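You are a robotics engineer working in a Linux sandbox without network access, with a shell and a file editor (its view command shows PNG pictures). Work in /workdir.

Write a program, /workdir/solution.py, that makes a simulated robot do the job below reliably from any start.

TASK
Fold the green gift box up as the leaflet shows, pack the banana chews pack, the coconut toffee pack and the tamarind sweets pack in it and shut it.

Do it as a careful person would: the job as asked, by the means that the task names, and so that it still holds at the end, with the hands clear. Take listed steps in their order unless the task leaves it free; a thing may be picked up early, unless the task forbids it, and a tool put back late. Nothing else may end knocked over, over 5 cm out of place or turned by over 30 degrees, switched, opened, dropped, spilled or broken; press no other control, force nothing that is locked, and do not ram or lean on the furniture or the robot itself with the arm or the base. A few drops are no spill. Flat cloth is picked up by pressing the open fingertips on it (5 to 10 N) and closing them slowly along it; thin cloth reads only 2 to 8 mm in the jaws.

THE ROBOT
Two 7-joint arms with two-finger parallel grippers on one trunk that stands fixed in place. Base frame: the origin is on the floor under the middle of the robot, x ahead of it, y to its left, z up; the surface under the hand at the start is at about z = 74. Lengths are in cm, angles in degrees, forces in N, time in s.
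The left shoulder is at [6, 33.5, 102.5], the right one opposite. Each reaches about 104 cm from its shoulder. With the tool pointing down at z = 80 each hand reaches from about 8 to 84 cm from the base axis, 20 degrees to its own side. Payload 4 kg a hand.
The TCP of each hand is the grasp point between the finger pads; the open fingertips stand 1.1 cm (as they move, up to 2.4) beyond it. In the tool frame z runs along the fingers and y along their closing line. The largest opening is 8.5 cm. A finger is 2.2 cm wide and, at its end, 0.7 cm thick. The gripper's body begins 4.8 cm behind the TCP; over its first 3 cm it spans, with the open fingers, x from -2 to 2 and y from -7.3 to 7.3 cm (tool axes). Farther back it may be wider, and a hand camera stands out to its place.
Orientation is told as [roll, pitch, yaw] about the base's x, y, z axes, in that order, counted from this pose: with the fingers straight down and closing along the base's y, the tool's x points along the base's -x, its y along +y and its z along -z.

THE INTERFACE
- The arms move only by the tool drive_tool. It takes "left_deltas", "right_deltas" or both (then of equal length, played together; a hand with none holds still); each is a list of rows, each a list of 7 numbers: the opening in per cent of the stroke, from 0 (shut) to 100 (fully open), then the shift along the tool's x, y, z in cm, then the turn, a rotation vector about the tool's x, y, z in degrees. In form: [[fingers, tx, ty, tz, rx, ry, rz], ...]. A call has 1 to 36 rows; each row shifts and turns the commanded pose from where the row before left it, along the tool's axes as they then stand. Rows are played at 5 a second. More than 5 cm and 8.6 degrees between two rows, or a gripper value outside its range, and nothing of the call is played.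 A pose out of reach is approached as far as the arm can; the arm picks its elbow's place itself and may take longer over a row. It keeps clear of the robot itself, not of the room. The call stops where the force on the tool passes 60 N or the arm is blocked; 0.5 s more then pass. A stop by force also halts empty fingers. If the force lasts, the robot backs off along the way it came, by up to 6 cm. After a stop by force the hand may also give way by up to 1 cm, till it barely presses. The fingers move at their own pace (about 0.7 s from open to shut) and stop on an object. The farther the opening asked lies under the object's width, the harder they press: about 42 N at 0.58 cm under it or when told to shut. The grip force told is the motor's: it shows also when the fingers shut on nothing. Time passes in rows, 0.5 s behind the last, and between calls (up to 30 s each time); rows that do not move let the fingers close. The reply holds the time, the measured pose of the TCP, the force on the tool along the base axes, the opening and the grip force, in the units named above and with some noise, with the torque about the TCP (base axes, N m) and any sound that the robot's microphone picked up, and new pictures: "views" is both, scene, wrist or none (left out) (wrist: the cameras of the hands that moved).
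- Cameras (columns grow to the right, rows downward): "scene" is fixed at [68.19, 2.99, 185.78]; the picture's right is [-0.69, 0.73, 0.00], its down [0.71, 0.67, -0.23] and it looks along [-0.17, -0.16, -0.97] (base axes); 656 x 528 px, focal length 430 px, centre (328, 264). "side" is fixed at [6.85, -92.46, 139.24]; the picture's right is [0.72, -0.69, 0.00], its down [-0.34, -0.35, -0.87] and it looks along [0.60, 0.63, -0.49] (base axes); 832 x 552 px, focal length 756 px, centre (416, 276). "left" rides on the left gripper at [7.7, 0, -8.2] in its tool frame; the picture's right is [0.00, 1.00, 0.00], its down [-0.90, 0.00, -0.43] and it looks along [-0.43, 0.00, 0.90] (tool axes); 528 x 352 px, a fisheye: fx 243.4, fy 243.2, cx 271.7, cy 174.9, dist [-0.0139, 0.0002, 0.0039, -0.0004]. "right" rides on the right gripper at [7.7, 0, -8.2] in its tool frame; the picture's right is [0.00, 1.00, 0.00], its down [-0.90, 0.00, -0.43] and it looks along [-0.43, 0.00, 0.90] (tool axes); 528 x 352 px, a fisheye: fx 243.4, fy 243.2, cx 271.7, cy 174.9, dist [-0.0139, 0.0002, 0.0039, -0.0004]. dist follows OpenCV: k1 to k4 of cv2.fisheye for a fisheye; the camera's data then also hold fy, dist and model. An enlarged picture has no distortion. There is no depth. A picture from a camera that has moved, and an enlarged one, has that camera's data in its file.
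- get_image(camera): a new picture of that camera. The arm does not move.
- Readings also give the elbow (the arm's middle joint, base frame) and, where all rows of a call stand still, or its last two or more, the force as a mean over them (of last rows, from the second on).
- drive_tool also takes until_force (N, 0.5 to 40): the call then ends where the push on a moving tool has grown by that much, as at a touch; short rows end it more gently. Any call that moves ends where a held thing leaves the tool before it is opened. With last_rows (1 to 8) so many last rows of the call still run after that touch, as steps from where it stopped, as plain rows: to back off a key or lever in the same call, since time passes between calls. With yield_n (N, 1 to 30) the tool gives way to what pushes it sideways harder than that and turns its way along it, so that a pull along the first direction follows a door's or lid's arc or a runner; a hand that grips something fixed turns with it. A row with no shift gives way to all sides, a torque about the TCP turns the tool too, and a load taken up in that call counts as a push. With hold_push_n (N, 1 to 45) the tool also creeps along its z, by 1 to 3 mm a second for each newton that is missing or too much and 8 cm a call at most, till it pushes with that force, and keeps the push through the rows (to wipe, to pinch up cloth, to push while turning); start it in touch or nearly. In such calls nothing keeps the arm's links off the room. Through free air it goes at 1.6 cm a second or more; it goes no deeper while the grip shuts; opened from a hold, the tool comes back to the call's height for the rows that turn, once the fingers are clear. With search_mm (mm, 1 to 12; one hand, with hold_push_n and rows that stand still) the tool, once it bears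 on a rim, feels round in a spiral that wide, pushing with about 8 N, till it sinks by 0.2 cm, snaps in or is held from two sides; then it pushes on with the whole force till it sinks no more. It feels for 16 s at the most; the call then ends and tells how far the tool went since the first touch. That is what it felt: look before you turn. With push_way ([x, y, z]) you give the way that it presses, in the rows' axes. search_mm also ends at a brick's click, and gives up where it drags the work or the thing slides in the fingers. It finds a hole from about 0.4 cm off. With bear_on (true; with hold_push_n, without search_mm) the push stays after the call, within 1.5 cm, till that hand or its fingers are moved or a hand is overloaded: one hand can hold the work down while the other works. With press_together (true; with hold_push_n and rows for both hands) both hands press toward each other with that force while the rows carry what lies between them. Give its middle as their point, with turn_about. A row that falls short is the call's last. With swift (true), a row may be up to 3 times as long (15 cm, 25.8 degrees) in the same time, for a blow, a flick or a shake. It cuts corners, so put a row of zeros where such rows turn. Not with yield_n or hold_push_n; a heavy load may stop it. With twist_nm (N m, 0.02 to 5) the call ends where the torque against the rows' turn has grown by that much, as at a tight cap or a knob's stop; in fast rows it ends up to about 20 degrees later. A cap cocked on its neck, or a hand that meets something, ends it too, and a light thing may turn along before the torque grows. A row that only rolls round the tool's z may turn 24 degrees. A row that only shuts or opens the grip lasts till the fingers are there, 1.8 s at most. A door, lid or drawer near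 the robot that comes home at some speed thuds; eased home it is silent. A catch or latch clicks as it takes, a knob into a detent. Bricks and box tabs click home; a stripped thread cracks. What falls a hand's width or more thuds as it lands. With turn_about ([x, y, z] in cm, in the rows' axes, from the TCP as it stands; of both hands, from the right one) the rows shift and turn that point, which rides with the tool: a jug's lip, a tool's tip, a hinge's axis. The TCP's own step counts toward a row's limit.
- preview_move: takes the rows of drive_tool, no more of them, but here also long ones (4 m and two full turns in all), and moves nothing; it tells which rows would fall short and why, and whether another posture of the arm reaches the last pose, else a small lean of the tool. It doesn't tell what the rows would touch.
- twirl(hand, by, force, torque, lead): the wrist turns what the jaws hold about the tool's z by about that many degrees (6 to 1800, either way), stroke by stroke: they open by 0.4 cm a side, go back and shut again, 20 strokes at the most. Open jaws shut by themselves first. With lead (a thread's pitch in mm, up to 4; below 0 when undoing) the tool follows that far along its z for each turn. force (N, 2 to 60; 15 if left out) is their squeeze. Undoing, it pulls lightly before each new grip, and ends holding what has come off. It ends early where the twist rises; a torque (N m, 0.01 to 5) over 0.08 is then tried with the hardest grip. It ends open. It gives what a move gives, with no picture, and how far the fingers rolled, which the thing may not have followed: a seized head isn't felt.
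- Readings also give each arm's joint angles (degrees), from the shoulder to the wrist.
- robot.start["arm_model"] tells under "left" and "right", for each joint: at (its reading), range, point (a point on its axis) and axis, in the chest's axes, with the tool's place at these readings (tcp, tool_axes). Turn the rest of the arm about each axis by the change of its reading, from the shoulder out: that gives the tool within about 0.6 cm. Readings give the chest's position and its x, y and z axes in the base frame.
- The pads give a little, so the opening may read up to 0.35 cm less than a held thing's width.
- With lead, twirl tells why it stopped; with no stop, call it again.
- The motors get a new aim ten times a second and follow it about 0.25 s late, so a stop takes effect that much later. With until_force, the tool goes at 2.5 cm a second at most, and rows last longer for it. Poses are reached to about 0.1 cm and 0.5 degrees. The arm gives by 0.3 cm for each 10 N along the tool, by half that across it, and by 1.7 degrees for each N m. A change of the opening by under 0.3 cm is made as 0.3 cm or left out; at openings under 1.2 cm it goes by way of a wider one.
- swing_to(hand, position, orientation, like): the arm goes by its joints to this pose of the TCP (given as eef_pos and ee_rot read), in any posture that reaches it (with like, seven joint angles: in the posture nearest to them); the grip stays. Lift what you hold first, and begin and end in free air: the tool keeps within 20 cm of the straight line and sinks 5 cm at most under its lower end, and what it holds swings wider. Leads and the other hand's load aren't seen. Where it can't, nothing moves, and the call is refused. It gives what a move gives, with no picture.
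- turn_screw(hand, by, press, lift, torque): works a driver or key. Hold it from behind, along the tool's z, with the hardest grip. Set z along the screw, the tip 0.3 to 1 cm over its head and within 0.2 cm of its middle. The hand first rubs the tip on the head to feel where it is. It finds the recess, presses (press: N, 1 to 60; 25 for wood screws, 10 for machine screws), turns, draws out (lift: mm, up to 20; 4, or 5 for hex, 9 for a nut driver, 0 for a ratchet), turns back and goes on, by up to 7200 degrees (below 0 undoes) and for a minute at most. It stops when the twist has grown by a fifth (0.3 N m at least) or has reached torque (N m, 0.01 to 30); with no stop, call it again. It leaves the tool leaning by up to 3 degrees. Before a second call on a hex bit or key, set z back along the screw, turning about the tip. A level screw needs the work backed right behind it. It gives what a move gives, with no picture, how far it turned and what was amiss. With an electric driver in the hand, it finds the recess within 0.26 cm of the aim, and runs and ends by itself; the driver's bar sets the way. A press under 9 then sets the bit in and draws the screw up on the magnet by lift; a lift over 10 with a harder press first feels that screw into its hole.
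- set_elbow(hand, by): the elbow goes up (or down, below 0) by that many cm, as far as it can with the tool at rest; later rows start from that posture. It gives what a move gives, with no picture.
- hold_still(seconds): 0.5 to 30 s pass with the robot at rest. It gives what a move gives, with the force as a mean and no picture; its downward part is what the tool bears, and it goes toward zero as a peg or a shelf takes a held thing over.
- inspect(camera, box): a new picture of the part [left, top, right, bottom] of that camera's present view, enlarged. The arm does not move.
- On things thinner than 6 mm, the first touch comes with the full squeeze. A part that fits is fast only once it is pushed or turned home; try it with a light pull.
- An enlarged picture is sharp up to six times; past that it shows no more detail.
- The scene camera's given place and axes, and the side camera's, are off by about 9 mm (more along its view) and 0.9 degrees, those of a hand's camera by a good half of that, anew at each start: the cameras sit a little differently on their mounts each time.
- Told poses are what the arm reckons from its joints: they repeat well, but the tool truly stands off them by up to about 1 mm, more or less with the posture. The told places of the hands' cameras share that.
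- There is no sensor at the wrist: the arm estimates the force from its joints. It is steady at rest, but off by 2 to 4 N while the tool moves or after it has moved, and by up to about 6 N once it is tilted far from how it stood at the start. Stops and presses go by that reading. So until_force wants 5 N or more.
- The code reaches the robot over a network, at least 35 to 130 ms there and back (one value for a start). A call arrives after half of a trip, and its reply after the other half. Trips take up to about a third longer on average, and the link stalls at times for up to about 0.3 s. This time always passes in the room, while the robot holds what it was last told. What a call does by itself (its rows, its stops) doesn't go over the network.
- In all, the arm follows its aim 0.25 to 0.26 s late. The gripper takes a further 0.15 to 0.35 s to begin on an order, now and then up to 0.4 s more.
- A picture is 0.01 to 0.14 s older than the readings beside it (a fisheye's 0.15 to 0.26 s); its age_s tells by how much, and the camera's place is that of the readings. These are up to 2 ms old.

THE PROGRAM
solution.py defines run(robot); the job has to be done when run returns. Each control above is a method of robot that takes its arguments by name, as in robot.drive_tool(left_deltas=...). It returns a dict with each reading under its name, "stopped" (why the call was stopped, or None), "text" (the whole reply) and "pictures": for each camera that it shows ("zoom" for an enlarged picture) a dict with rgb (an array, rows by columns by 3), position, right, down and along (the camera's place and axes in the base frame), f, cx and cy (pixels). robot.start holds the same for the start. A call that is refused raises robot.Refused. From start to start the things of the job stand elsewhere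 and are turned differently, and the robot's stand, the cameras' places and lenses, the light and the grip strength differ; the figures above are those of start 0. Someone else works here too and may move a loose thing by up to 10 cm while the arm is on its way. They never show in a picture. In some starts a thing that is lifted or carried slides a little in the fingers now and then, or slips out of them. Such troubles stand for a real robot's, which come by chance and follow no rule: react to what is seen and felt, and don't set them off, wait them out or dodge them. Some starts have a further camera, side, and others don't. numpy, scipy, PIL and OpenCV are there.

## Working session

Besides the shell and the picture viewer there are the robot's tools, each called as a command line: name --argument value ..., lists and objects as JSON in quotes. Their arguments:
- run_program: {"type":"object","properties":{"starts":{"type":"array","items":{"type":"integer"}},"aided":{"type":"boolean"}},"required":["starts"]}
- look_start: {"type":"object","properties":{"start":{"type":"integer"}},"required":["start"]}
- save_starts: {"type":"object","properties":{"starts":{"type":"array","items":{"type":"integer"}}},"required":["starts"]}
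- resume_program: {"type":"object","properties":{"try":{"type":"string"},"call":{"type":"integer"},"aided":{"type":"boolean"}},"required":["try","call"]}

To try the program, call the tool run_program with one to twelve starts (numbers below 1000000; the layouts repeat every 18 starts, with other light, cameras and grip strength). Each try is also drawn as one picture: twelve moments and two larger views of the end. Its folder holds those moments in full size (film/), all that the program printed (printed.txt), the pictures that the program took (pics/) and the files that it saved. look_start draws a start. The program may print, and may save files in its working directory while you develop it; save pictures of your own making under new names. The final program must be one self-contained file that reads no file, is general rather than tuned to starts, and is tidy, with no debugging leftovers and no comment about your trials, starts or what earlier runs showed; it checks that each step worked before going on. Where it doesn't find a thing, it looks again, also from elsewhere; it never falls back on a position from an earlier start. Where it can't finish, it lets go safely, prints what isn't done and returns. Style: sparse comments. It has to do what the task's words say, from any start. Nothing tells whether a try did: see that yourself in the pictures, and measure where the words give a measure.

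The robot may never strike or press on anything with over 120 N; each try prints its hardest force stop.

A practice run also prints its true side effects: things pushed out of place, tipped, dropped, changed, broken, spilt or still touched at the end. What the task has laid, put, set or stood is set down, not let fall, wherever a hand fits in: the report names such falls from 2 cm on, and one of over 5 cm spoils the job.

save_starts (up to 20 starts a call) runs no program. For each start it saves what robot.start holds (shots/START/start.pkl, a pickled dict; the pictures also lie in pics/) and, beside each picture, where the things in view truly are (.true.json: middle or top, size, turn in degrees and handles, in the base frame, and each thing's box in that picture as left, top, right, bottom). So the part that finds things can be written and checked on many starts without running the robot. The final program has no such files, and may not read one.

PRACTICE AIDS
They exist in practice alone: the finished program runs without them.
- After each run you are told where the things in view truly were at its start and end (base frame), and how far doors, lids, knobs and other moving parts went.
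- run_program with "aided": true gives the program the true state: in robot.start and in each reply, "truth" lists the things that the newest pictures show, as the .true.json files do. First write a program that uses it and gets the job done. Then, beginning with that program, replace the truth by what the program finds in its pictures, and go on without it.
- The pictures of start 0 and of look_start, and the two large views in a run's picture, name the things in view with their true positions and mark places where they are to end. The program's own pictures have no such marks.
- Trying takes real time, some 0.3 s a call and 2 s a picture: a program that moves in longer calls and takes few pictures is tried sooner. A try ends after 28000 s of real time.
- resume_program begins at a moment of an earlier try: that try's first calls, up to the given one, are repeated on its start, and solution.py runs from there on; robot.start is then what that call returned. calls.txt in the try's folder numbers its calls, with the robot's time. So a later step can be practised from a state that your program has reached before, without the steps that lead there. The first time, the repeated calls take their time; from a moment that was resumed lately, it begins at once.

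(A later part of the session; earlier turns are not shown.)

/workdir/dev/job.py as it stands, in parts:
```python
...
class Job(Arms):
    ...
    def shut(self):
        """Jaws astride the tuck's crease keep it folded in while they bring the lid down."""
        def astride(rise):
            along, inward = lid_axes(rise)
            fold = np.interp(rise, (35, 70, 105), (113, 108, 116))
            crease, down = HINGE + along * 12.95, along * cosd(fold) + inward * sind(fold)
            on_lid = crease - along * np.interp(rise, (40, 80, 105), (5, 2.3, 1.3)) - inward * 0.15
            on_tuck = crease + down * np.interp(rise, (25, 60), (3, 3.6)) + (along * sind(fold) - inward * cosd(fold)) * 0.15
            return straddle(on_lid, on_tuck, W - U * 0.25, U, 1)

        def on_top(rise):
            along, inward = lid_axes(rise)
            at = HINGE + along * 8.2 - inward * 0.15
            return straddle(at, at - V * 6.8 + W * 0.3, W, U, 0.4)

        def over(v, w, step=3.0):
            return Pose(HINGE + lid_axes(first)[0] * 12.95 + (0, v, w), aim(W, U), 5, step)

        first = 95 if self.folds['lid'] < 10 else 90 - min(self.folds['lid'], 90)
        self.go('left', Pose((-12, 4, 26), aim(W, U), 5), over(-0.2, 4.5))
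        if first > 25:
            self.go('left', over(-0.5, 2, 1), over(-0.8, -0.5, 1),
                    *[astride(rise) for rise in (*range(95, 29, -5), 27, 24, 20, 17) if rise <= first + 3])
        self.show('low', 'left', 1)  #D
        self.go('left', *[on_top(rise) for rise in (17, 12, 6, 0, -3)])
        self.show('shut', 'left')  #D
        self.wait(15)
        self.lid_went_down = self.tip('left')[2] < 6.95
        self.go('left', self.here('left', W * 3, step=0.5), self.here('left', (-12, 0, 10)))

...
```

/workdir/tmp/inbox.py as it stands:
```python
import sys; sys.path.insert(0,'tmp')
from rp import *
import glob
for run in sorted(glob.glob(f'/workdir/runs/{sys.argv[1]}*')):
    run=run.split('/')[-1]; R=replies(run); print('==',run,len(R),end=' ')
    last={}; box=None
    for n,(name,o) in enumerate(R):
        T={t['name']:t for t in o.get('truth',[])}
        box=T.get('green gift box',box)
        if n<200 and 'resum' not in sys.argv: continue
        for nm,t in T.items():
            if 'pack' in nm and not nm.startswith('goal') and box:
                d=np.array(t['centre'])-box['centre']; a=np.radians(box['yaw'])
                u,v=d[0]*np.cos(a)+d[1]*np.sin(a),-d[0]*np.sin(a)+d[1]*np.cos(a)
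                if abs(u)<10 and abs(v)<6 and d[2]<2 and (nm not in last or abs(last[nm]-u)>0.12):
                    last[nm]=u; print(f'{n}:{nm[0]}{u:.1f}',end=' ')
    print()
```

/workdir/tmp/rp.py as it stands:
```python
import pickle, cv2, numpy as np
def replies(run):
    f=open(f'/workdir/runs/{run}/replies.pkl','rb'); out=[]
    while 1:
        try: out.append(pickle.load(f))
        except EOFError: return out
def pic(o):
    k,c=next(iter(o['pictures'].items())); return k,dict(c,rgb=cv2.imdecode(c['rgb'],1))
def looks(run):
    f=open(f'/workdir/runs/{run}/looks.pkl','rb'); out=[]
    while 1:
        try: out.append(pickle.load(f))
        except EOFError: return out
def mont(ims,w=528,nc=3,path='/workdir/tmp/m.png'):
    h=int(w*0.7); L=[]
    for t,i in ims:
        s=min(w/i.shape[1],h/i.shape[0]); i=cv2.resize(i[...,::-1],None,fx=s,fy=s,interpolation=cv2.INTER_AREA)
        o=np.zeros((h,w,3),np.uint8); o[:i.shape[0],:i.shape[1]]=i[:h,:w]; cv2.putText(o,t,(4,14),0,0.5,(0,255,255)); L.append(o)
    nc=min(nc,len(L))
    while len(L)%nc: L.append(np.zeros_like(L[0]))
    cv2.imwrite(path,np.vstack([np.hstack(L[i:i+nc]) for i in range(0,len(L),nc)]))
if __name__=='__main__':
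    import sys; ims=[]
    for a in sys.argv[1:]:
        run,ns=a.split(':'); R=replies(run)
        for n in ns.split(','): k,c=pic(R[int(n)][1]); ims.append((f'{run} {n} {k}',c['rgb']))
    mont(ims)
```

```bash
cd /workdir; grep -nE "TROUBLE|NOT DONE|Failed|out of reach" runs/076_start*/log.txt | cut -c1-150; for d in runs/076_start*; do echo ${d##*_} $(grep -E " shut:" $d/log.txt | cut -d' ' -f3-8) $(tail -1 $d/log.txt | grep -o "LID.*"); done; python3 tmp/inbox.py 076; dev/final; cp solution.py dev/old/final_v2.py; cat dev/head.py
```

```text
runs/076_start141/log.txt:101:TROUBLE the coconut pack slipped out
start125 l[-0.1 -4.9 6.7] F[3 -1 5] LID102/90 TK90/90
start132 l[-0.1 -4.9 6.7] F[0 -2 4] LID91/91 TK90/89
start133 l[-0.0 -4.9 6.8] F[0 -2 4] LID101/90 TK90/90
start134 l[0.0 -4.9 6.6] F[-1 1 3] LID102/91 TK90/89
start135 l[-0.0 -4.9 6.7] F[-1 1 4] LID89/91 TK90/89
start136 l[0.0 -4.9 6.7] F[-2 1 4] LID107/91 TK90/89
start137 l[-0.0 -5.0 6.8] F[2 -1 7] LID103/90 TK90/89
start138 l[0.1 -5.0 6.6] F[2 0 4] LID99/91 TK90/89
start139 l[-0.0 -4.8 6.7] F[0 -1 5] LID105/91 TK90/89
start140 l[-0.1 -4.9 6.6] F[0 -1 4] LID101/91 TK90/89
start141 l[-0.0 -5.0 6.6] F[-0 0 3] LID93/91 TK90/89
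start142 l[-0.1 -4.9 6.7] F[1 1 2] LID104/91 TK90/89
== 076_start125 364 275:b-3.5 278:b-5.7 299:c3.6 302:c6.0 323:t0.2 354:b-5.9 
== 076_start132 365 276:b-3.5 279:b-5.7 300:c3.5 303:c6.0 324:t0.2 355:b-5.9 
== 076_start133 352 263:b-3.6 266:b-5.7 287:c3.6 290:c6.1 311:t0.4 
== 076_start134 359 270:b-3.6 273:b-5.8 294:c3.4 297:c5.9 318:t0.1 
== 076_start135 389 300:b-3.5 303:b-5.7 324:c3.4 327:c6.0 348:t0.1 379:b-5.9 
== 076_start136 371 281:b-3.5 284:b-5.7 305:c3.6 308:c6.0 329:t0.3 
== 076_start137 373 275:b-3.5 278:b-5.6 299:c3.6 302:c6.1 323:t0.3 345:c5.6 363:b-5.8 
== 076_start138 407 311:b-3.4 314:b-5.6 342:c3.5 345:c5.9 366:t0.3 
== 076_start139 366 277:b-3.5 280:b-5.7 301:c3.5 304:c6.0 325:t0.1 
== 076_start140 365 276:b-3.5 279:b-5.7 300:c3.5 303:c6.0 324:t0.1 325:b-5.9 
== 076_start141 401 273:b-3.6 276:b-5.7 336:c3.5 339:c5.9 360:t0.1 
== 076_start142 357 268:b-3.7 271:b-5.9 292:c3.4 295:c5.9 316:t0.0 
267:        warm, cool = np.log(red / green), np.log(blue / green)
413:    light = np.log(view.sample(view.rgb[..., 1], points) + 1) * (-1 if name == 'banana' else 1)
436:    red, green, blue = np.log(cv2.GaussianBlur(view.sample(view.rgb, points), (0, 0), 1.1 / pitch) + 1).transpose(2, 0, 1)
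 1311  8257 65054 solution.py
"""Folds the green gift box as its leaflet shows, packs the three sweets packs in it and shuts it."""
```

```bash
cd /workdir; sed -i "s/self.tip('left')\[2\] < 6.95/self.tip('left')[2] < 7/" dev/job.py; dev/final | tail -1; cp solution.py dev/old/final_v2.py; grep -nE "^\s*#|  # " solution.py; grep -nE "open\(|import " solution.py; awk 'length>140' solution.py | wc -l; tail -32 solution.py
```

```text
 1311  8257 65051 solution.py
136:                # The wrist only has the range to turn its camera round by the inner side.
162:                # Fingers coming off the card end the call too: take up both hands' aims again.
422:        # A bright picture washes out this pack's print, but not its yellow shape.
598:    # Looking
706:    # The packs
810:        # Only the thin ends of the fingers fit between two packs.
929:                # A pack that fell in or lies askew is gripped anew, where the fingers have room.
934:    # The flat blank
946:            # Leaning back, the fingertips ride over the creases.
979:    # Folding
1093:        # On an arc round the outer wall's crease the fingertip need not slide on the card.
1117:            # Closing on the far ears' top edges draws the front and back walls upright.
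2:import re
4:import cv2
5:import numpy as np
6:from scipy.optimize import least_squares
7:from scipy.spatial.transform import Rotation as Rot
2

    def close(self):
        for name in self.stowed[:-1]:
            self.settle(name)
        self.fold('stand the lid up', self.tip_lid, {'lid': (-15, -6, 15)}, look=self.look_at_lid)
        for _ in range(3):
            self.fold('shut the lid', self.shut, {'lid': (85, 90, 180)}, {'tuck': 90}, self.look_at_lid)
            if self.lid_went_down:
                return
        raise Failed('the lid met something')

    def work(self):
        self.lay_out()
        self.fold_walls()
        self.fold_lid()
        self.to_do.pop(0)
        for name in SLOTS:
            self.stow(name)
            self.to_do.pop(0)
        self.close()


def run(robot):
    job = Job(robot)
    try:
        job.work()
    except Failed as trouble:
        print(f'Stopped: {trouble}. Not done: {", ".join(job.to_do)}.')
        try:
            job.let_go()
        except Failed as trouble:
            print(f'The hands could not be drawn clear: {trouble}.')
```

run_program --starts '[2016,3133,4250,5367,6484,7601,8729,9835,10953,12071,13189,14307]'

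```text
start 2016: the program ran to its end; ended at 900 s after 369 calls; force stops 0; side effects: none; picture: runs/077_start2016/film.png
truly, at the start (base frame, cm): green gift box middle [60.1, -3.7, 74.1], turned -122.0 degrees; banana chews pack middle [42.5, 9.1, 75.1], turned 123.0 degrees; green gift box inside top [60.4, -3.9, 74.3], turned -122.0 degrees; coconut toffee pack middle [59.3, 21.5, 75.1], turned -168.0 degrees; tamarind sweets pack middle [57.4, -33.4, 75.1], turned -169.0 degrees; green gift box left front ear middle [58.8, 12.9, 74.1], turned to -0.0 degrees (shut 90.0, open 0.0); green gift box right inner wall middle [49.0, -21.8, 74.1], turned to 0.0 degrees (shut 90.0, open 0.0); green gift box right wall top middle [50.8, -18.8, 74.1], turned to 0.0 degrees (shut 90.0, open 0.0); green gift box right outer wall middle [52.7, -15.7, 74.1], turned to 0.0 degrees (shut 90.0, open 0.0); green gift box front wall middle [51.7, 1.4, 74.1], turned to 0.0 degrees (shut 90.0, open 0.0); green gift box right back ear middle [61.4, -20.3, 74.1], turned to 0.0 degrees (shut 90.0, open 0.0); green gift box right front ear middle [44.7, -10.1, 74.1], turned to -0.0 degrees (shut 90.0, open 0.0); green gift box left outer wall middle [67.5, 8.3, 74.1], turned to 0.0 degrees (shut 90.0, open 0.0); green gift box left wall top middle [69.4, 11.3, 74.1], turned to 0.0 degrees (shut 90.0, open 0.0); green gift box left inner wall middle [71.2, 14.3, 74.1], turned to 0.0 degrees (shut 90.0, open 0.0); green gift box right lid wing middle [70.6, -24.4, 74.1], turned to 0.0 degrees (shut 90.0, open 0.0)
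truly, at the end (base frame, cm): green gift box middle [53.8, 10.9, 74.1], turned -90.0 degrees; banana chews pack middle [54.4, 17.0, 75.4], turned -179.0 degrees; coconut toffee pack middle [54.5, 5.3, 75.4], turned -180.0 degrees; tamarind sweets pack middle [54.4, 10.7, 75.4], turned -179.0 degrees; green gift box right wall top middle [53.8, 0.4, 80.7], turned to 86.3 degrees (shut 90.0, open 0.0); green gift box left wall top middle [53.8, 21.4, 80.7], turned to 90.0 degrees (shut 90.0, open 0.0); green gift box right front ear middle [50.1, 0.4, 77.3], turned to 89.6 degrees (shut 90.0, open 0.0); green gift box left front ear middle [50.1, 21.4, 77.3], turned to 89.6 degrees (shut 90.0, open 0.0); green gift box right outer wall middle [53.8, 0.1, 77.4], turned to 89.6 degrees (shut 90.0, open 0.0); green gift box left outer wall middle [53.8, 21.8, 77.4], turned to 89.6 degrees (shut 90.0, open 0.0); green gift box right lid wing middle [53.8, 1.3, 78.0], turned to 91.9 degrees (shut 90.0, open 0.0); green gift box right inner wall middle [53.8, 0.8, 77.5], turned to 93.0 degrees (shut 90.0, open 0.0); green gift box left lid wing middle [53.8, 20.4, 78.0], turned to 93.7 degrees (shut 90.0, open 0.0); green gift box left inner wall middle [53.8, 21.0, 77.4], turned to 89.4 degrees (shut 90.0, open 0.0); green gift box right back ear middle [57.4, 0.4, 77.2], turned to 89.6 degrees (shut 90.0, open 0.0); green gift box left back ear middle [57.4, 21.4, 77.2], turned to 89.6 degrees (shut 90.0, open 0.0)
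truly, parts that move: green gift box left front ear turns from 90 (shut) to 0 (open) degrees: -0 at the start, -27.9 to 154.5 on the way, 89.6 at the end; green gift box right inner wall turns from 90 (shut) to 0 (open) degrees: 0 at the start, 0 to 136.1 on the way, 93 at the end; green gift box right wall top turns from 90 (shut) to 0 (open) degrees: 0 at the start, 0 to 89.7 on the way, 86.3 at the end; green gift box right outer wall turns from 90 (shut) to 0 (open) degrees: 0 at the start, -0.1 to 90.5 on the way, 89.6 at the end; green gift box front wall turns from 90 (shut) to 0 (open) degrees: 0 at the start, 0 to 146.9 on the way, 89.2 at the end; green gift box right back ear turns from 90 (shut) to 0 (open) degrees: 0 at the start, -22.1 to 150.4 on the way, 89.6 at the end; green gift box right front ear turns from 90 (shut) to 0 (open) degrees: -0 at the start, -33.6 to 155 on the way, 89.6 at the end; green gift box left outer wall turns from 90 (shut) to 0 (open) degrees: 0 at the start, -0.1 to 90.5 on the way, 89.6 at the end

start 3133: the program ran to its end; ended at 894 s after 341 calls; force stops 0; side effects: none; picture: runs/077_start3133/film.png
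truly, at the start (base frame, cm): green gift box middle [43.2, 10.0, 74.1], turned -98.0 degrees; banana chews pack middle [37.1, 46.8, 75.1], turned 105.0 degrees; green gift box inside top [43.6, 9.9, 74.3], turned -98.0 degrees; coconut toffee pack middle [64.1, 25.0, 75.1], turned 10.0 degrees; tamarind sweets pack middle [50.2, -31.1, 75.1], turned -107.0 degrees; green gift box left inner wall middle [46.2, 31.0, 74.1], turned to 0.0 degrees (shut 90.0, open 0.0); green gift box left wall top middle [45.7, 27.5, 74.1], turned to 0.0 degrees (shut 90.0, open 0.0); green gift box right outer wall middle [41.2, -4.0, 74.1], turned to 0.0 degrees (shut 90.0, open 0.0); green gift box right wall top middle [40.7, -7.5, 74.1], turned to 0.0 degrees (shut 90.0, open 0.0); green gift box right front ear middle [31.6, -2.0, 74.1], turned to -0.0 degrees (shut 90.0, open 0.0); green gift box left outer wall middle [45.2, 23.9, 74.1], turned to 0.0 degrees (shut 90.0, open 0.0); green gift box right inner wall middle [40.2, -11.0, 74.1], turned to 0.0 degrees (shut 90.0, open 0.0); green gift box left back ear middle [54.8, 21.9, 74.1], turned to 0.0 degrees (shut 90.0, open 0.0); green gift box left front ear middle [35.4, 24.7, 74.1], turned to -0.0 degrees (shut 90.0, open 0.0); green gift box right back ear middle [51.0, -4.8, 74.1], turned to 0.0 degrees (shut 90.0, open 0.0); green gift box front wall middle [33.4, 11.4, 74.1], turned to 0.0 degrees (shut 90.0, open 0.0)
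truly, at the end (base frame, cm): green gift box middle [52.2, 11.4, 74.1], turned -91.0 degrees; banana chews pack middle [52.8, 17.1, 75.4], turned 0.0 degrees; green gift box inside top [52.6, 11.4, 74.3], turned -91.0 degrees; coconut toffee pack middle [52.5, 5.2, 75.4], turned -2.0 degrees; tamarind sweets pack middle [52.7, 11.1, 75.4], turned -1.0 degrees; green gift box left wall top middle [52.4, 21.9, 80.6], turned to 92.0 degrees (shut 90.0, open 0.0); green gift box right wall top middle [52.0, 0.9, 80.7], turned to 83.6 degrees (shut 90.0, open 0.0); green gift box left front ear middle [48.7, 22.0, 77.3], turned to 89.6 degrees (shut 90.0, open 0.0); green gift box right front ear middle [48.3, 0.9, 77.3], turned to 89.6 degrees (shut 90.0, open 0.0); green gift box left outer wall middle [52.4, 22.2, 77.4], turned to 89.6 degrees (shut 90.0, open 0.0); green gift box right outer wall middle [52.0, 0.5, 77.4], turned to 89.6 degrees (shut 90.0, open 0.0); green gift box left lid wing middle [52.3, 20.9, 78.0], turned to 93.1 degrees (shut 90.0, open 0.0); green gift box left inner wall middle [52.3, 21.5, 77.4], turned to 87.4 degrees (shut 90.0, open 0.0); green gift box right lid wing middle [52.0, 1.7, 78.0], turned to 91.6 degrees (shut 90.0, open 0.0); green gift box right inner wall middle [52.0, 1.2, 77.5], turned to 95.7 degrees (shut 90.0, open 0.0); green gift box left back ear middle [55.9, 21.8, 77.2], turned to 89.6 degrees (shut 90.0, open 0.0)
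truly, parts that move: green gift box left inner wall turns from 90 (shut) to 0 (open) degrees: 0 at the start, 0 to 134.4 on the way, 87.4 at the end; green gift box left wall top turns from 90 (shut) to 0 (open) degrees: 0 at the start, 0 to 93.7 on the way, 92 at the end; green gift box right outer wall turns from 90 (shut) to 0 (open) degrees: 0 at the start, -0.1 to 90.5 on the way, 89.6 at the end; green gift box right wall top turns from 90 (shut) to 0 (open) degrees: 0 at the start, 0 to 87 on the way, 83.6 at the end; green gift box right front ear turns from 90 (shut) to 0 (open) degrees: -0 at the start, -34.5 to 151.5 on the way, 89.6 at the end; green gift box left outer wall turns from 90 (shut) to 0 (open) degrees: 0 at the start, -0.1 to 90.9 on the way, 89.6 at the end; green gift box right inner wall turns from 90 (shut) to 0 (open) degrees: 0 at the start, -0.1 to 136.8 on the way, 95.7 at the end; green gift box left back ear turns from 90 (shut) to 0 (open) degrees: 0 at the start, -52.2 to 150.8 on the way, 89.6 at the end

start 4250: the program ran to its end; ended at 981 s after 404 calls; force stops 0; side effects: none; picture: runs/077_start4250/film.png
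truly, at the start (base frame, cm): green gift box middle [51.1, -7.1, 74.1], turned -58.0 degrees; banana chews pack middle [39.6, 31.8, 75.1], turned -110.0 degrees; green gift box inside top [51.4, -6.8, 74.3], turned -58.0 degrees; coconut toffee pack middle [55.1, 26.9, 75.1], turned 166.0 degrees; tamarind sweets pack middle [50.9, -33.8, 75.1], turned -104.0 degrees; green gift box left back ear middle [52.2, 9.6, 74.1], turned to 0.0 degrees (shut 90.0, open 0.0); green gift box left inner wall middle [39.8, 10.9, 74.1], turned to 0.0 degrees (shut 90.0, open 0.0); green gift box left lid wing middle [61.4, 13.7, 74.1], turned to 0.0 degrees (shut 90.0, open 0.0); green gift box left wall top middle [41.7, 7.9, 74.1], turned to 0.0 degrees (shut 90.0, open 0.0); green gift box front wall middle [42.7, -12.3, 74.1], turned to 0.0 degrees (shut 90.0, open 0.0); green gift box left outer wall middle [43.6, 4.9, 74.1], turned to 0.0 degrees (shut 90.0, open 0.0); green gift box right front ear middle [50.0, -23.7, 74.1], turned to -0.0 degrees (shut 90.0, open 0.0); green gift box left front ear middle [35.7, -0.8, 74.1], turned to -0.0 degrees (shut 90.0, open 0.0); green gift box right outer wall middle [58.6, -19.0, 74.1], turned to 0.0 degrees (shut 90.0, open 0.0); green gift box right wall top middle [60.5, -22.0, 74.1], turned to 0.0 degrees (shut 90.0, open 0.0); green gift box back wall middle [59.5, -1.8, 74.1], turned to -0.0 degrees (shut 90.0, open 0.0)
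truly, at the end (base frame, cm): green gift box middle [53.1, 10.5, 74.1], turned -89.0 degrees; banana chews pack middle [53.5, 16.2, 75.4], turned -178.0 degrees; green gift box inside top [53.5, 10.5, 74.3], turned -89.0 degrees; coconut toffee pack middle [53.8, 4.5, 75.4], turned 180.0 degrees; tamarind sweets pack middle [53.8, 10.3, 75.4], turned -179.0 degrees; green gift box right wall top middle [53.3, -0.1, 80.7], turned to 88.1 degrees (shut 90.0, open 0.0); green gift box left wall top middle [52.9, 21.0, 80.6], turned to 91.4 degrees (shut 90.0, open 0.0); green gift box right front ear middle [49.6, -0.1, 77.3], turned to 89.6 degrees (shut 90.0, open 0.0); green gift box left front ear middle [49.2, 20.9, 77.3], turned to 89.6 degrees (shut 90.0, open 0.0); green gift box right outer wall middle [53.3, -0.4, 77.4], turned to 89.6 degrees (shut 90.0, open 0.0); green gift box left outer wall middle [52.9, 21.3, 77.4], turned to 89.6 degrees (shut 90.0, open 0.0); green gift box right lid wing middle [53.3, 0.9, 78.0], turned to 93.7 degrees (shut 90.0, open 0.0); green gift box right inner wall middle [53.3, 0.3, 77.5], turned to 91.2 degrees (shut 90.0, open 0.0); green gift box left lid wing middle [52.9, 20.0, 78.0], turned to 93.4 degrees (shut 90.0, open 0.0); green gift box left inner wall middle [52.9, 20.6, 77.4], turned to 88.0 degrees (shut 90.0, open 0.0); green gift box right back ear middle [56.9, 0.0, 77.2], turned to 89.6 degrees (shut 90.0, open 0.0)
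truly, parts that move: green gift box left back ear turns from 90 (shut) to 0 (open) degrees: 0 at the start, -46 to 151.5 on the way, 89.6 at the end; green gift box left inner wall turns from 90 (shut) to 0 (open) degrees: 0 at the start, 0 to 137.4 on the way, 88 at the end; green gift box left lid wing turns from 90 (shut) to 0 (open) degrees: 0 at the start, -19.1 to 158.7 on the way, 93.4 at the end; green gift box left wall top turns from 90 (shut) to 0 (open) degrees: 0 at the start, 0 to 93.3 on the way, 91.4 at the end; green gift box front wall turns from 90 (shut) to 0 (open) degrees: 0 at the start, 0 to 147.7 on the way, 89.2 at the end; green gift box left outer wall turns from 90 (shut) to 0 (open) degrees: 0 at the start, -0.1 to 90.5 on the way, 89.6 at the end; green gift box right front ear turns from 90 (shut) to 0 (open) degrees: -0 at the start, -33.7 to 153.5 on the way, 89.6 at the end; green gift box left front ear turns from 90 (shut) to 0 (open) degrees: -0 at the start, -30.7 to 153.1 on the way, 89.6 at the end

start 5367: the program ran to its end; ended at 916 s after 351 calls; force stops 0; side effects: none; picture: runs/077_start5367/film.png
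truly, at the start (base frame, cm): green gift box middle [46.9, 12.5, 74.1], turned -109.0 degrees; banana chews pack middle [39.3, 41.0, 75.1], turned -31.0 degrees; green gift box inside top [47.2, 12.3, 74.3], turned -109.0 degrees; coconut toffee pack middle [51.3, 49.0, 75.1], turned 54.0 degrees; tamarind sweets pack middle [41.3, -27.9, 75.1], turned -39.0 degrees; green gift box right wall top middle [41.1, -4.2, 74.1], turned to 0.0 degrees (shut 90.0, open 0.0); green gift box right inner wall middle [39.9, -7.6, 74.1], turned to 0.0 degrees (shut 90.0, open 0.0); green gift box left inner wall middle [53.8, 32.5, 74.1], turned to 0.0 degrees (shut 90.0, open 0.0); green gift box right outer wall middle [42.2, -0.8, 74.1], turned to 0.0 degrees (shut 90.0, open 0.0); green gift box right front ear middle [33.2, 2.9, 74.1], turned to -0.0 degrees (shut 90.0, open 0.0); green gift box left wall top middle [52.6, 29.2, 74.1], turned to 0.0 degrees (shut 90.0, open 0.0); green gift box left front ear middle [42.0, 28.4, 74.1], turned to -0.0 degrees (shut 90.0, open 0.0); green gift box left outer wall middle [51.5, 25.8, 74.1], turned to 0.0 degrees (shut 90.0, open 0.0); green gift box right back ear middle [51.7, -3.5, 74.1], turned to 0.0 degrees (shut 90.0, open 0.0); green gift box front wall middle [37.5, 15.7, 74.1], turned to 0.0 degrees (shut 90.0, open 0.0); green gift box left back ear middle [60.5, 22.0, 74.1], turned to 0.0 degrees (shut 90.0, open 0.0)
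truly, at the end (base frame, cm): green gift box middle [53.2, 11.0, 74.1], turned -91.0 degrees; banana chews pack middle [53.8, 16.9, 75.4], turned 0.0 degrees; green gift box inside top [53.6, 11.0, 74.3], turned -91.0 degrees; coconut toffee pack middle [53.5, 4.9, 75.4], turned -2.0 degrees; tamarind sweets pack middle [53.9, 10.9, 75.4], turned -1.0 degrees; green gift box right wall top middle [53.0, 0.5, 80.6], turned to 90.8 degrees (shut 90.0, open 0.0); green gift box left wall top middle [53.3, 21.5, 80.7], turned to 90.0 degrees (shut 90.0, open 0.0); green gift box right front ear middle [49.3, 0.5, 77.3], turned to 89.6 degrees (shut 90.0, open 0.0); green gift box left front ear middle [49.6, 21.6, 77.3], turned to 89.6 degrees (shut 90.0, open 0.0); green gift box right outer wall middle [53.0, 0.1, 77.4], turned to 89.6 degrees (shut 90.0, open 0.0); green gift box left outer wall middle [53.3, 21.9, 77.4], turned to 89.6 degrees (shut 90.0, open 0.0); green gift box right lid wing middle [53.0, 1.4, 78.0], turned to 92.3 degrees (shut 90.0, open 0.0); green gift box right inner wall middle [53.0, 0.9, 77.4], turned to 88.6 degrees (shut 90.0, open 0.0); green gift box left lid wing middle [53.3, 20.6, 78.0], turned to 93.2 degrees (shut 90.0, open 0.0); green gift box left inner wall middle [53.3, 21.1, 77.4], turned to 89.4 degrees (shut 90.0, open 0.0); green gift box right back ear middle [56.6, 0.4, 77.2], turned to 89.6 degrees (shut 90.0, open 0.0)
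truly, parts that move: green gift box right wall top turns from 90 (shut) to 0 (open) degrees: 0 at the start, 0 to 93.8 on the way, 90.8 at the end; green gift box right inner wall turns from 90 (shut) to 0 (open) degrees: 0 at the start, -0.1 to 136 on the way, 88.6 at the end; green gift box left inner wall turns from 90 (shut) to 0 (open) degrees: 0 at the start, 0 to 134.8 on the way, 89.4 at the end; green gift box right outer wall turns from 90 (shut) to 0 (open) degrees: 0 at the start, -0.1 to 90.5 on the way, 89.6 at the end; green gift box right front ear turns from 90 (shut) to 0 (open) degrees: -0 at the start, -34.2 to 152.5 on the way, 89.6 at the end; green gift box left wall top turns from 90 (shut) to 0 (open) degrees: 0 at the start, 0 to 91.6 on the way, 90 at the end; green gift box left front ear turns from 90 (shut) to 0 (open) degrees: -0 at the start, -32.4 to 152.6 on the way, 89.6 at the end; green gift box left outer wall turns from 90 (shut) to 0 (open) degrees: 0 at the start, 0 to 90.5 on the way, 89.6 at the end

start 6484: the program ran to its end; ended at 909 s after 366 calls; force stops 0; side effects: none; picture: runs/077_start6484/film.png
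truly, at the start (base frame, cm): green gift box middle [60.7, 11.5, 74.1], turned -179.0 degrees; banana chews pack middle [34.7, 39.5, 75.1], turned 175.0 degrees; green gift box inside top [60.7, 11.1, 74.3], turned -179.0 degrees; coconut toffee pack middle [57.5, 31.1, 75.1], turned -47.0 degrees; tamarind sweets pack middle [44.5, -27.9, 75.1], turned 177.0 degrees; green gift box right lid wing middle [48.8, -8.4, 74.1], turned to 0.0 degrees (shut 90.0, open 0.0); green gift box lid middle [60.9, -8.1, 74.1], turned to 0.0 degrees (shut 90.0, open 0.0); green gift box tuck flap middle [61.0, -17.5, 74.1], turned to -0.0 degrees (shut 90.0, open 0.0); green gift box right back ear middle [47.3, 1.6, 74.1], turned to 0.0 degrees (shut 90.0, open 0.0); green gift box back wall middle [60.8, 1.6, 74.1], turned to -0.0 degrees (shut 90.0, open 0.0); green gift box left lid wing middle [73.0, -8.1, 74.1], turned to 0.0 degrees (shut 90.0, open 0.0); green gift box right outer wall middle [46.6, 11.3, 74.1], turned to 0.0 degrees (shut 90.0, open 0.0); green gift box right wall top middle [43.0, 11.3, 74.1], turned to 0.0 degrees (shut 90.0, open 0.0); green gift box left back ear middle [74.3, 1.9, 74.1], turned to 0.0 degrees (shut 90.0, open 0.0); green gift box right inner wall middle [39.4, 11.3, 74.1], turned to 0.0 degrees (shut 90.0, open 0.0); green gift box right front ear middle [47.1, 21.1, 74.1], turned to -0.0 degrees (shut 90.0, open 0.0)
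truly, at the end (base frame, cm): green gift box middle [52.8, 11.2, 74.1], turned -91.0 degrees; banana chews pack middle [53.4, 17.0, 75.4], turned 180.0 degrees; green gift box inside top [53.2, 11.2, 74.3], turned -91.0 degrees; coconut toffee pack middle [53.1, 5.2, 75.4], turned -2.0 degrees; tamarind sweets pack middle [53.4, 11.0, 75.4], turned 179.0 degrees; green gift box left wall top middle [52.9, 21.7, 80.6], turned to 90.9 degrees (shut 90.0, open 0.0); green gift box right wall top middle [52.6, 0.7, 80.7], turned to 84.5 degrees (shut 90.0, open 0.0); green gift box left front ear middle [49.2, 21.8, 77.3], turned to 89.6 degrees (shut 90.0, open 0.0); green gift box left outer wall middle [52.9, 22.1, 77.4], turned to 89.6 degrees (shut 90.0, open 0.0); green gift box right front ear middle [48.9, 0.8, 77.3], turned to 89.6 degrees (shut 90.0, open 0.0); green gift box right outer wall middle [52.6, 0.4, 77.4], turned to 89.6 degrees (shut 90.0, open 0.0); green gift box left lid wing middle [52.9, 20.8, 78.0], turned to 92.8 degrees (shut 90.0, open 0.0); green gift box left inner wall middle [52.9, 21.4, 77.4], turned to 88.5 degrees (shut 90.0, open 0.0); green gift box right inner wall middle [52.6, 1.1, 77.5], turned to 94.8 degrees (shut 90.0, open 0.0); green gift box right lid wing middle [52.6, 1.6, 78.0], turned to 92.7 degrees (shut 90.0, open 0.0); green gift box left back ear middle [56.5, 21.7, 77.2], turned to 89.6 degrees (shut 90.0, open 0.0)
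truly, parts that move: green gift box right lid wing turns from 90 (shut) to 0 (open) degrees: 0 at the start, -0.1 to 157.4 on the way, 92.7 at the end; green gift box lid turns from 90 (shut) to 0 (open) degrees: 0 at the start, -51.3 to 90.9 on the way, 90.9 at the end; green gift box tuck flap turns from 90 (shut) to 0 (open) degrees: -0 at the start, -0.1 to 133.6 on the way, 88.7 at the end; green gift box right back ear turns from 90 (shut) to 0 (open) degrees: 0 at the start, -31.8 to 150.7 on the way, 89.6 at the end; green gift box back wall turns from 90 (shut) to 0 (open) degrees: -0 at the start, -0 to 154.7 on the way, 91.2 at the end; green gift box left lid wing turns from 90 (shut) to 0 (open) degrees: 0 at the start, -19.3 to 157.8 on the way, 92.8 at the end; green gift box right outer wall turns from 90 (shut) to 0 (open) degrees: 0 at the start, -0.1 to 90.5 on the way, 89.6 at the end; green gift box right wall top turns from 90 (shut) to 0 (open) degrees: 0 at the start, -0.1 to 87.8 on the way, 84.5 at the end

start 7601: the program ran to its end; ended at 908 s after 349 calls; force stops 0; side effects: none; picture: runs/077_start7601/film.png
truly, at the start (base frame, cm): green gift box middle [45.5, 7.4, 74.1], turned -119.0 degrees; banana chews pack middle [41.1, 36.0, 75.1], turned -31.0 degrees; green gift box inside top [45.8, 7.2, 74.3], turned -119.0 degrees; coconut toffee pack middle [62.6, 28.9, 75.1], turned -41.0 degrees; tamarind sweets pack middle [44.5, -29.0, 75.1], turned -115.0 degrees; green gift box right lid wing middle [56.9, -12.8, 74.1], turned to 0.0 degrees (shut 90.0, open 0.0); green gift box right back ear middle [47.5, -9.2, 74.1], turned to 0.0 degrees (shut 90.0, open 0.0); green gift box lid middle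 [62.7, -2.2, 74.1], turned to -0.0 degrees (shut 90.0, open 0.0); green gift box back wall middle [54.2, 2.5, 74.1], turned to -0.0 degrees (shut 90.0, open 0.0); green gift box left front ear middle [43.5, 23.9, 74.1], turned to -0.0 degrees (shut 90.0, open 0.0); green gift box right outer wall middle [38.7, -5.0, 74.1], turned to 0.0 degrees (shut 90.0, open 0.0); green gift box left inner wall middle [55.8, 25.9, 74.1], turned to 0.0 degrees (shut 90.0, open 0.0); green gift box left wall top middle [54.1, 22.8, 74.1], turned to -0.0 degrees (shut 90.0, open 0.0); green gift box right wall top middle [36.9, -8.1, 74.1], turned to 0.0 degrees (shut 90.0, open 0.0); green gift box left outer wall middle [52.3, 19.7, 74.1], turned to -0.0 degrees (shut 90.0, open 0.0); green gift box tuck flap middle [70.9, -6.7, 74.1], turned to -0.0 degrees (shut 90.0, open 0.0)
truly, at the end (base frame, cm): green gift box middle [53.5, 11.5, 74.1], turned -89.0 degrees; banana chews pack middle [54.1, 17.3, 75.4], turned 2.0 degrees; green gift box inside top [53.9, 11.5, 74.3], turned -89.0 degrees; tamarind sweets pack middle [54.2, 11.4, 75.4], turned 1.0 degrees; green gift box right wall top middle [53.7, 1.0, 80.7], turned to 89.0 degrees (shut 90.0, open 0.0); green gift box left wall top middle [53.3, 22.0, 80.6], turned to 91.6 degrees (shut 90.0, open 0.0); green gift box left front ear middle [49.7, 22.0, 77.3], turned to 89.6 degrees (shut 90.0, open 0.0); green gift box right front ear middle [50.0, 0.9, 77.3], turned to 89.6 degrees (shut 90.0, open 0.0); green gift box right outer wall middle [53.7, 0.7, 77.4], turned to 89.6 degrees (shut 90.0, open 0.0); green gift box left outer wall middle [53.3, 22.4, 77.4], turned to 89.6 degrees (shut 90.0, open 0.0); green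 gift box right lid wing middle [53.7, 1.9, 78.0], turned to 92.0 degrees (shut 90.0, open 0.0); green gift box left lid wing middle [53.3, 21.1, 78.0], turned to 93.4 degrees (shut 90.0, open 0.0); green gift box right inner wall middle [53.7, 1.4, 77.5], turned to 90.3 degrees (shut 90.0, open 0.0); green gift box left inner wall middle [53.4, 21.7, 77.4], turned to 87.8 degrees (shut 90.0, open 0.0); green gift box right back ear middle [57.3, 1.1, 77.2], turned to 89.6 degrees (shut 90.0, open 0.0); green gift box left back ear middle [56.9, 22.1, 77.2], turned to 89.6 degrees (shut 90.0, open 0.0)
truly, parts that move: green gift box right lid wing turns from 90 (shut) to 0 (open) degrees: 0 at the start, 0 to 156.3 on the way, 92 at the end; green gift box right back ear turns from 90 (shut) to 0 (open) degrees: 0 at the start, -24.6 to 149.5 on the way, 89.6 at the end; green gift box lid turns from 90 (shut) to 0 (open) degrees: -0 at the start, -51.4 to 90.9 on the way, 90.9 at the end; green gift box back wall turns from 90 (shut) to 0 (open) degrees: -0 at the start, -0 to 151.4 on the way, 91.2 at the end; green gift box left front ear turns from 90 (shut) to 0 (open) degrees: -0 at the start, -32.8 to 153.7 on the way, 89.6 at the end; green gift box right outer wall turns from 90 (shut) to 0 (open) degrees: 0 at the start, -0.1 to 90.5 on the way, 89.6 at the end; green gift box left inner wall turns from 90 (shut) to 0 (open) degrees: 0 at the start, 0 to 136.1 on the way, 87.8 at the end; green gift box left wall top turns from 90 (shut) to 0 (open) degrees: -0 at the start, -0 to 93.4 on the way, 91.6 at the end

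start 8729: the program ran to its end; ended at 884 s after 356 calls; force stops 0; side effects: none; picture: runs/077_start8729/film.png
truly, at the start (base frame, cm): green gift box middle [42.8, 3.1, 74.1], turned -76.0 degrees; banana chews pack middle [38.4, 38.4, 75.1], turned -168.0 degrees; green gift box inside top [43.2, 3.2, 74.3], turned -76.0 degrees; coconut toffee pack middle [55.9, 38.5, 75.1], turned -173.0 degrees; tamarind sweets pack middle [52.0, -31.2, 75.1], turned -71.0 degrees; green gift box right outer wall middle [46.2, -10.6, 74.1], turned to 0.0 degrees (shut 90.0, open 0.0); green gift box right wall top middle [47.1, -14.0, 74.1], turned to 0.0 degrees (shut 90.0, open 0.0); green gift box right inner wall middle [48.0, -17.5, 74.1], turned to 0.0 degrees (shut 90.0, open 0.0); green gift box right front ear middle [36.6, -12.4, 74.1], turned to -0.0 degrees (shut 90.0, open 0.0); green gift box right back ear middle [55.6, -7.6, 74.1], turned to 0.0 degrees (shut 90.0, open 0.0); green gift box left inner wall middle [37.6, 23.7, 74.1], turned to 0.0 degrees (shut 90.0, open 0.0); green gift box front wall middle [33.2, 0.7, 74.1], turned to 0.0 degrees (shut 90.0, open 0.0); green gift box left wall top middle [38.5, 20.3, 74.1], turned to 0.0 degrees (shut 90.0, open 0.0); green gift box left back ear middle [49.0, 18.6, 74.1], turned to 0.0 degrees (shut 90.0, open 0.0); green gift box back wall middle [52.4, 5.5, 74.1], turned to -0.0 degrees (shut 90.0, open 0.0); green gift box left outer wall middle [39.4, 16.8, 74.1], turned to 0.0 degrees (shut 90.0, open 0.0)
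truly, at the end (base frame, cm): green gift box middle [53.9, 12.1, 74.1], turned -90.0 degrees; banana chews pack middle [54.5, 18.1, 75.4], turned -179.0 degrees; green gift box inside top [54.3, 12.1, 74.3], turned -90.0 degrees; coconut toffee pack middle [54.6, 6.2, 75.4], turned 179.0 degrees; tamarind sweets pack middle [54.5, 12.1, 75.4], turned 1.0 degrees; green gift box left wall top middle [53.8, 22.7, 80.6], turned to 90.9 degrees (shut 90.0, open 0.0); green gift box right wall top middle [53.9, 1.6, 80.7], turned to 88.0 degrees (shut 90.0, open 0.0); green gift box left front ear middle [50.2, 22.6, 77.3], turned to 89.6 degrees (shut 90.0, open 0.0); green gift box right front ear middle [50.2, 1.6, 77.3], turned to 89.6 degrees (shut 90.0, open 0.0); green gift box left outer wall middle [53.8, 23.0, 77.4], turned to 89.6 degrees (shut 90.0, open 0.0); green gift box right outer wall middle [53.9, 1.3, 77.4], turned to 89.6 degrees (shut 90.0, open 0.0); green gift box left lid wing middle [53.8, 21.7, 78.0], turned to 93.1 degrees (shut 90.0, open 0.0); green gift box right inner wall middle [53.9, 2.0, 77.5], turned to 91.4 degrees (shut 90.0, open 0.0); green gift box right lid wing middle [53.9, 2.6, 78.0], turned to 94.0 degrees (shut 90.0, open 0.0); green gift box left inner wall middle [53.9, 22.3, 77.4], turned to 88.4 degrees (shut 90.0, open 0.0); green gift box right back ear middle [57.5, 1.6, 77.2], turned to 89.6 degrees (shut 90.0, open 0.0)
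truly, parts that move: green gift box right outer wall turns from 90 (shut) to 0 (open) degrees: 0 at the start, -0.1 to 90.5 on the way, 89.6 at the end; green gift box right wall top turns from 90 (shut) to 0 (open) degrees: 0 at the start, 0 to 91.1 on the way, 88 at the end; green gift box right inner wall turns from 90 (shut) to 0 (open) degrees: 0 at the start, -0.1 to 135.9 on the way, 91.4 at the end; green gift box right front ear turns from 90 (shut) to 0 (open) degrees: -0 at the start, -33.9 to 155.3 on the way, 89.6 at the end; green gift box right back ear turns from 90 (shut) to 0 (open) degrees: 0 at the start, -30 to 150.7 on the way, 89.6 at the end; green gift box left inner wall turns from 90 (shut) to 0 (open) degrees: 0 at the start, 0 to 137.9 on the way, 88.4 at the end; green gift box front wall turns from 90 (shut) to 0 (open) degrees: 0 at the start, 0 to 148.1 on the way, 89.2 at the end; green gift box left wall top turns from 90 (shut) to 0 (open) degrees: 0 at the start, 0 to 92.6 on the way, 90.9 at the end

start 9835: the program ran to its end; ended at 868 s after 347 calls; force stops 0; side effects: none; picture: runs/077_start9835/film.png
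truly, at the start (base frame, cm): green gift box middle [45.3, -4.9, 74.1], turned -76.0 degrees; banana chews pack middle [33.2, 40.1, 75.1], turned 146.0 degrees; green gift box inside top [45.7, -4.8, 74.3], turned -76.0 degrees; coconut toffee pack middle [58.6, 24.6, 75.1], turned -17.0 degrees; tamarind sweets pack middle [30.0, -29.8, 75.1], turned -51.0 degrees; green gift box right outer wall middle [48.7, -18.5, 74.1], turned to 0.0 degrees (shut 90.0, open 0.0); green gift box right wall top middle [49.6, -22.0, 74.1], turned to 0.0 degrees (shut 90.0, open 0.0); green gift box right back ear middle [58.1, -15.6, 74.1], turned to 0.0 degrees (shut 90.0, open 0.0); green gift box right inner wall middle [50.5, -25.4, 74.1], turned to 0.0 degrees (shut 90.0, open 0.0); green gift box right front ear middle [39.1, -20.3, 74.1], turned to -0.0 degrees (shut 90.0, open 0.0); green gift box back wall middle [54.9, -2.5, 74.1], turned to -0.0 degrees (shut 90.0, open 0.0); green gift box right lid wing middle [67.5, -11.8, 74.1], turned to 0.0 degrees (shut 90.0, open 0.0); green gift box front wall middle [35.7, -7.2, 74.1], turned to 0.0 degrees (shut 90.0, open 0.0); green gift box left inner wall middle [40.2, 15.7, 74.1], turned to 0.0 degrees (shut 90.0, open 0.0); green gift box lid middle [64.4, -0.1, 74.1], turned to -0.0 degrees (shut 90.0, open 0.0); green gift box left back ear middle [51.5, 10.6, 74.1], turned to 0.0 degrees (shut 90.0, open 0.0)
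truly, at the end (base frame, cm): green gift box middle [53.3, 11.4, 74.1], turned -90.0 degrees; banana chews pack middle [53.8, 17.4, 75.4], turned 2.0 degrees; green gift box inside top [53.7, 11.4, 74.3], turned -90.0 degrees; coconut toffee pack middle [53.7, 5.5, 75.4], turned 0.0 degrees; tamarind sweets pack middle [53.8, 11.3, 75.4], turned 2.0 degrees; green gift box right wall top middle [53.4, 0.9, 80.7], turned to 87.0 degrees (shut 90.0, open 0.0); green gift box left wall top middle [53.2, 21.9, 80.6], turned to 90.9 degrees (shut 90.0, open 0.0); green gift box right front ear middle [49.7, 0.9, 77.3], turned to 89.6 degrees (shut 90.0, open 0.0); green gift box left front ear middle [49.5, 21.9, 77.3], turned to 89.6 degrees (shut 90.0, open 0.0); green gift box right outer wall middle [53.4, 0.6, 77.4], turned to 89.6 degrees (shut 90.0, open 0.0); green gift box left outer wall middle [53.2, 22.3, 77.4], turned to 89.6 degrees (shut 90.0, open 0.0); green gift box right lid wing middle [53.4, 1.8, 78.0], turned to 91.2 degrees (shut 90.0, open 0.0); green gift box right inner wall middle [53.4, 1.3, 77.5], turned to 92.3 degrees (shut 90.0, open 0.0); green gift box left inner wall middle [53.2, 21.6, 77.4], turned to 88.5 degrees (shut 90.0, open 0.0); green gift box left lid wing middle [53.2, 20.9, 78.0], turned to 95.2 degrees (shut 90.0, open 0.0); green gift box right back ear middle [57.0, 0.9, 77.2], turned to 89.6 degrees (shut 90.0, open 0.0)
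truly, parts that move: green gift box right outer wall turns from 90 (shut) to 0 (open) degrees: 0 at the start, -0.1 to 90.5 on the way, 89.6 at the end; green gift box right wall top turns from 90 (shut) to 0 (open) degrees: 0 at the start, 0 to 90.1 on the way, 87 at the end; green gift box right back ear turns from 90 (shut) to 0 (open) degrees: 0 at the start, -16.5 to 150.5 on the way, 89.6 at the end; green gift box right inner wall turns from 90 (shut) to 0 (open) degrees: 0 at the start, -0.1 to 137.2 on the way, 92.3 at the end; green gift box right front ear turns from 90 (shut) to 0 (open) degrees: -0 at the start, -34.4 to 154.1 on the way, 89.6 at the end; green gift box back wall turns from 90 (shut) to 0 (open) degrees: -0 at the start, -0 to 148.2 on the way, 91.2 at the end; green gift box right lid wing turns from 90 (shut) to 0 (open) degrees: 0 at the start, 0 to 155 on the way, 91.2 at the end; green gift box front wall turns from 90 (shut) to 0 (open) degrees: 0 at the start, 0 to 147.6 on the way, 89.2 at the end

start 10953: the program ran to its end; ended at 962 s after 411 calls; force stops 0; side effects: none; picture: runs/077_start10953/film.png
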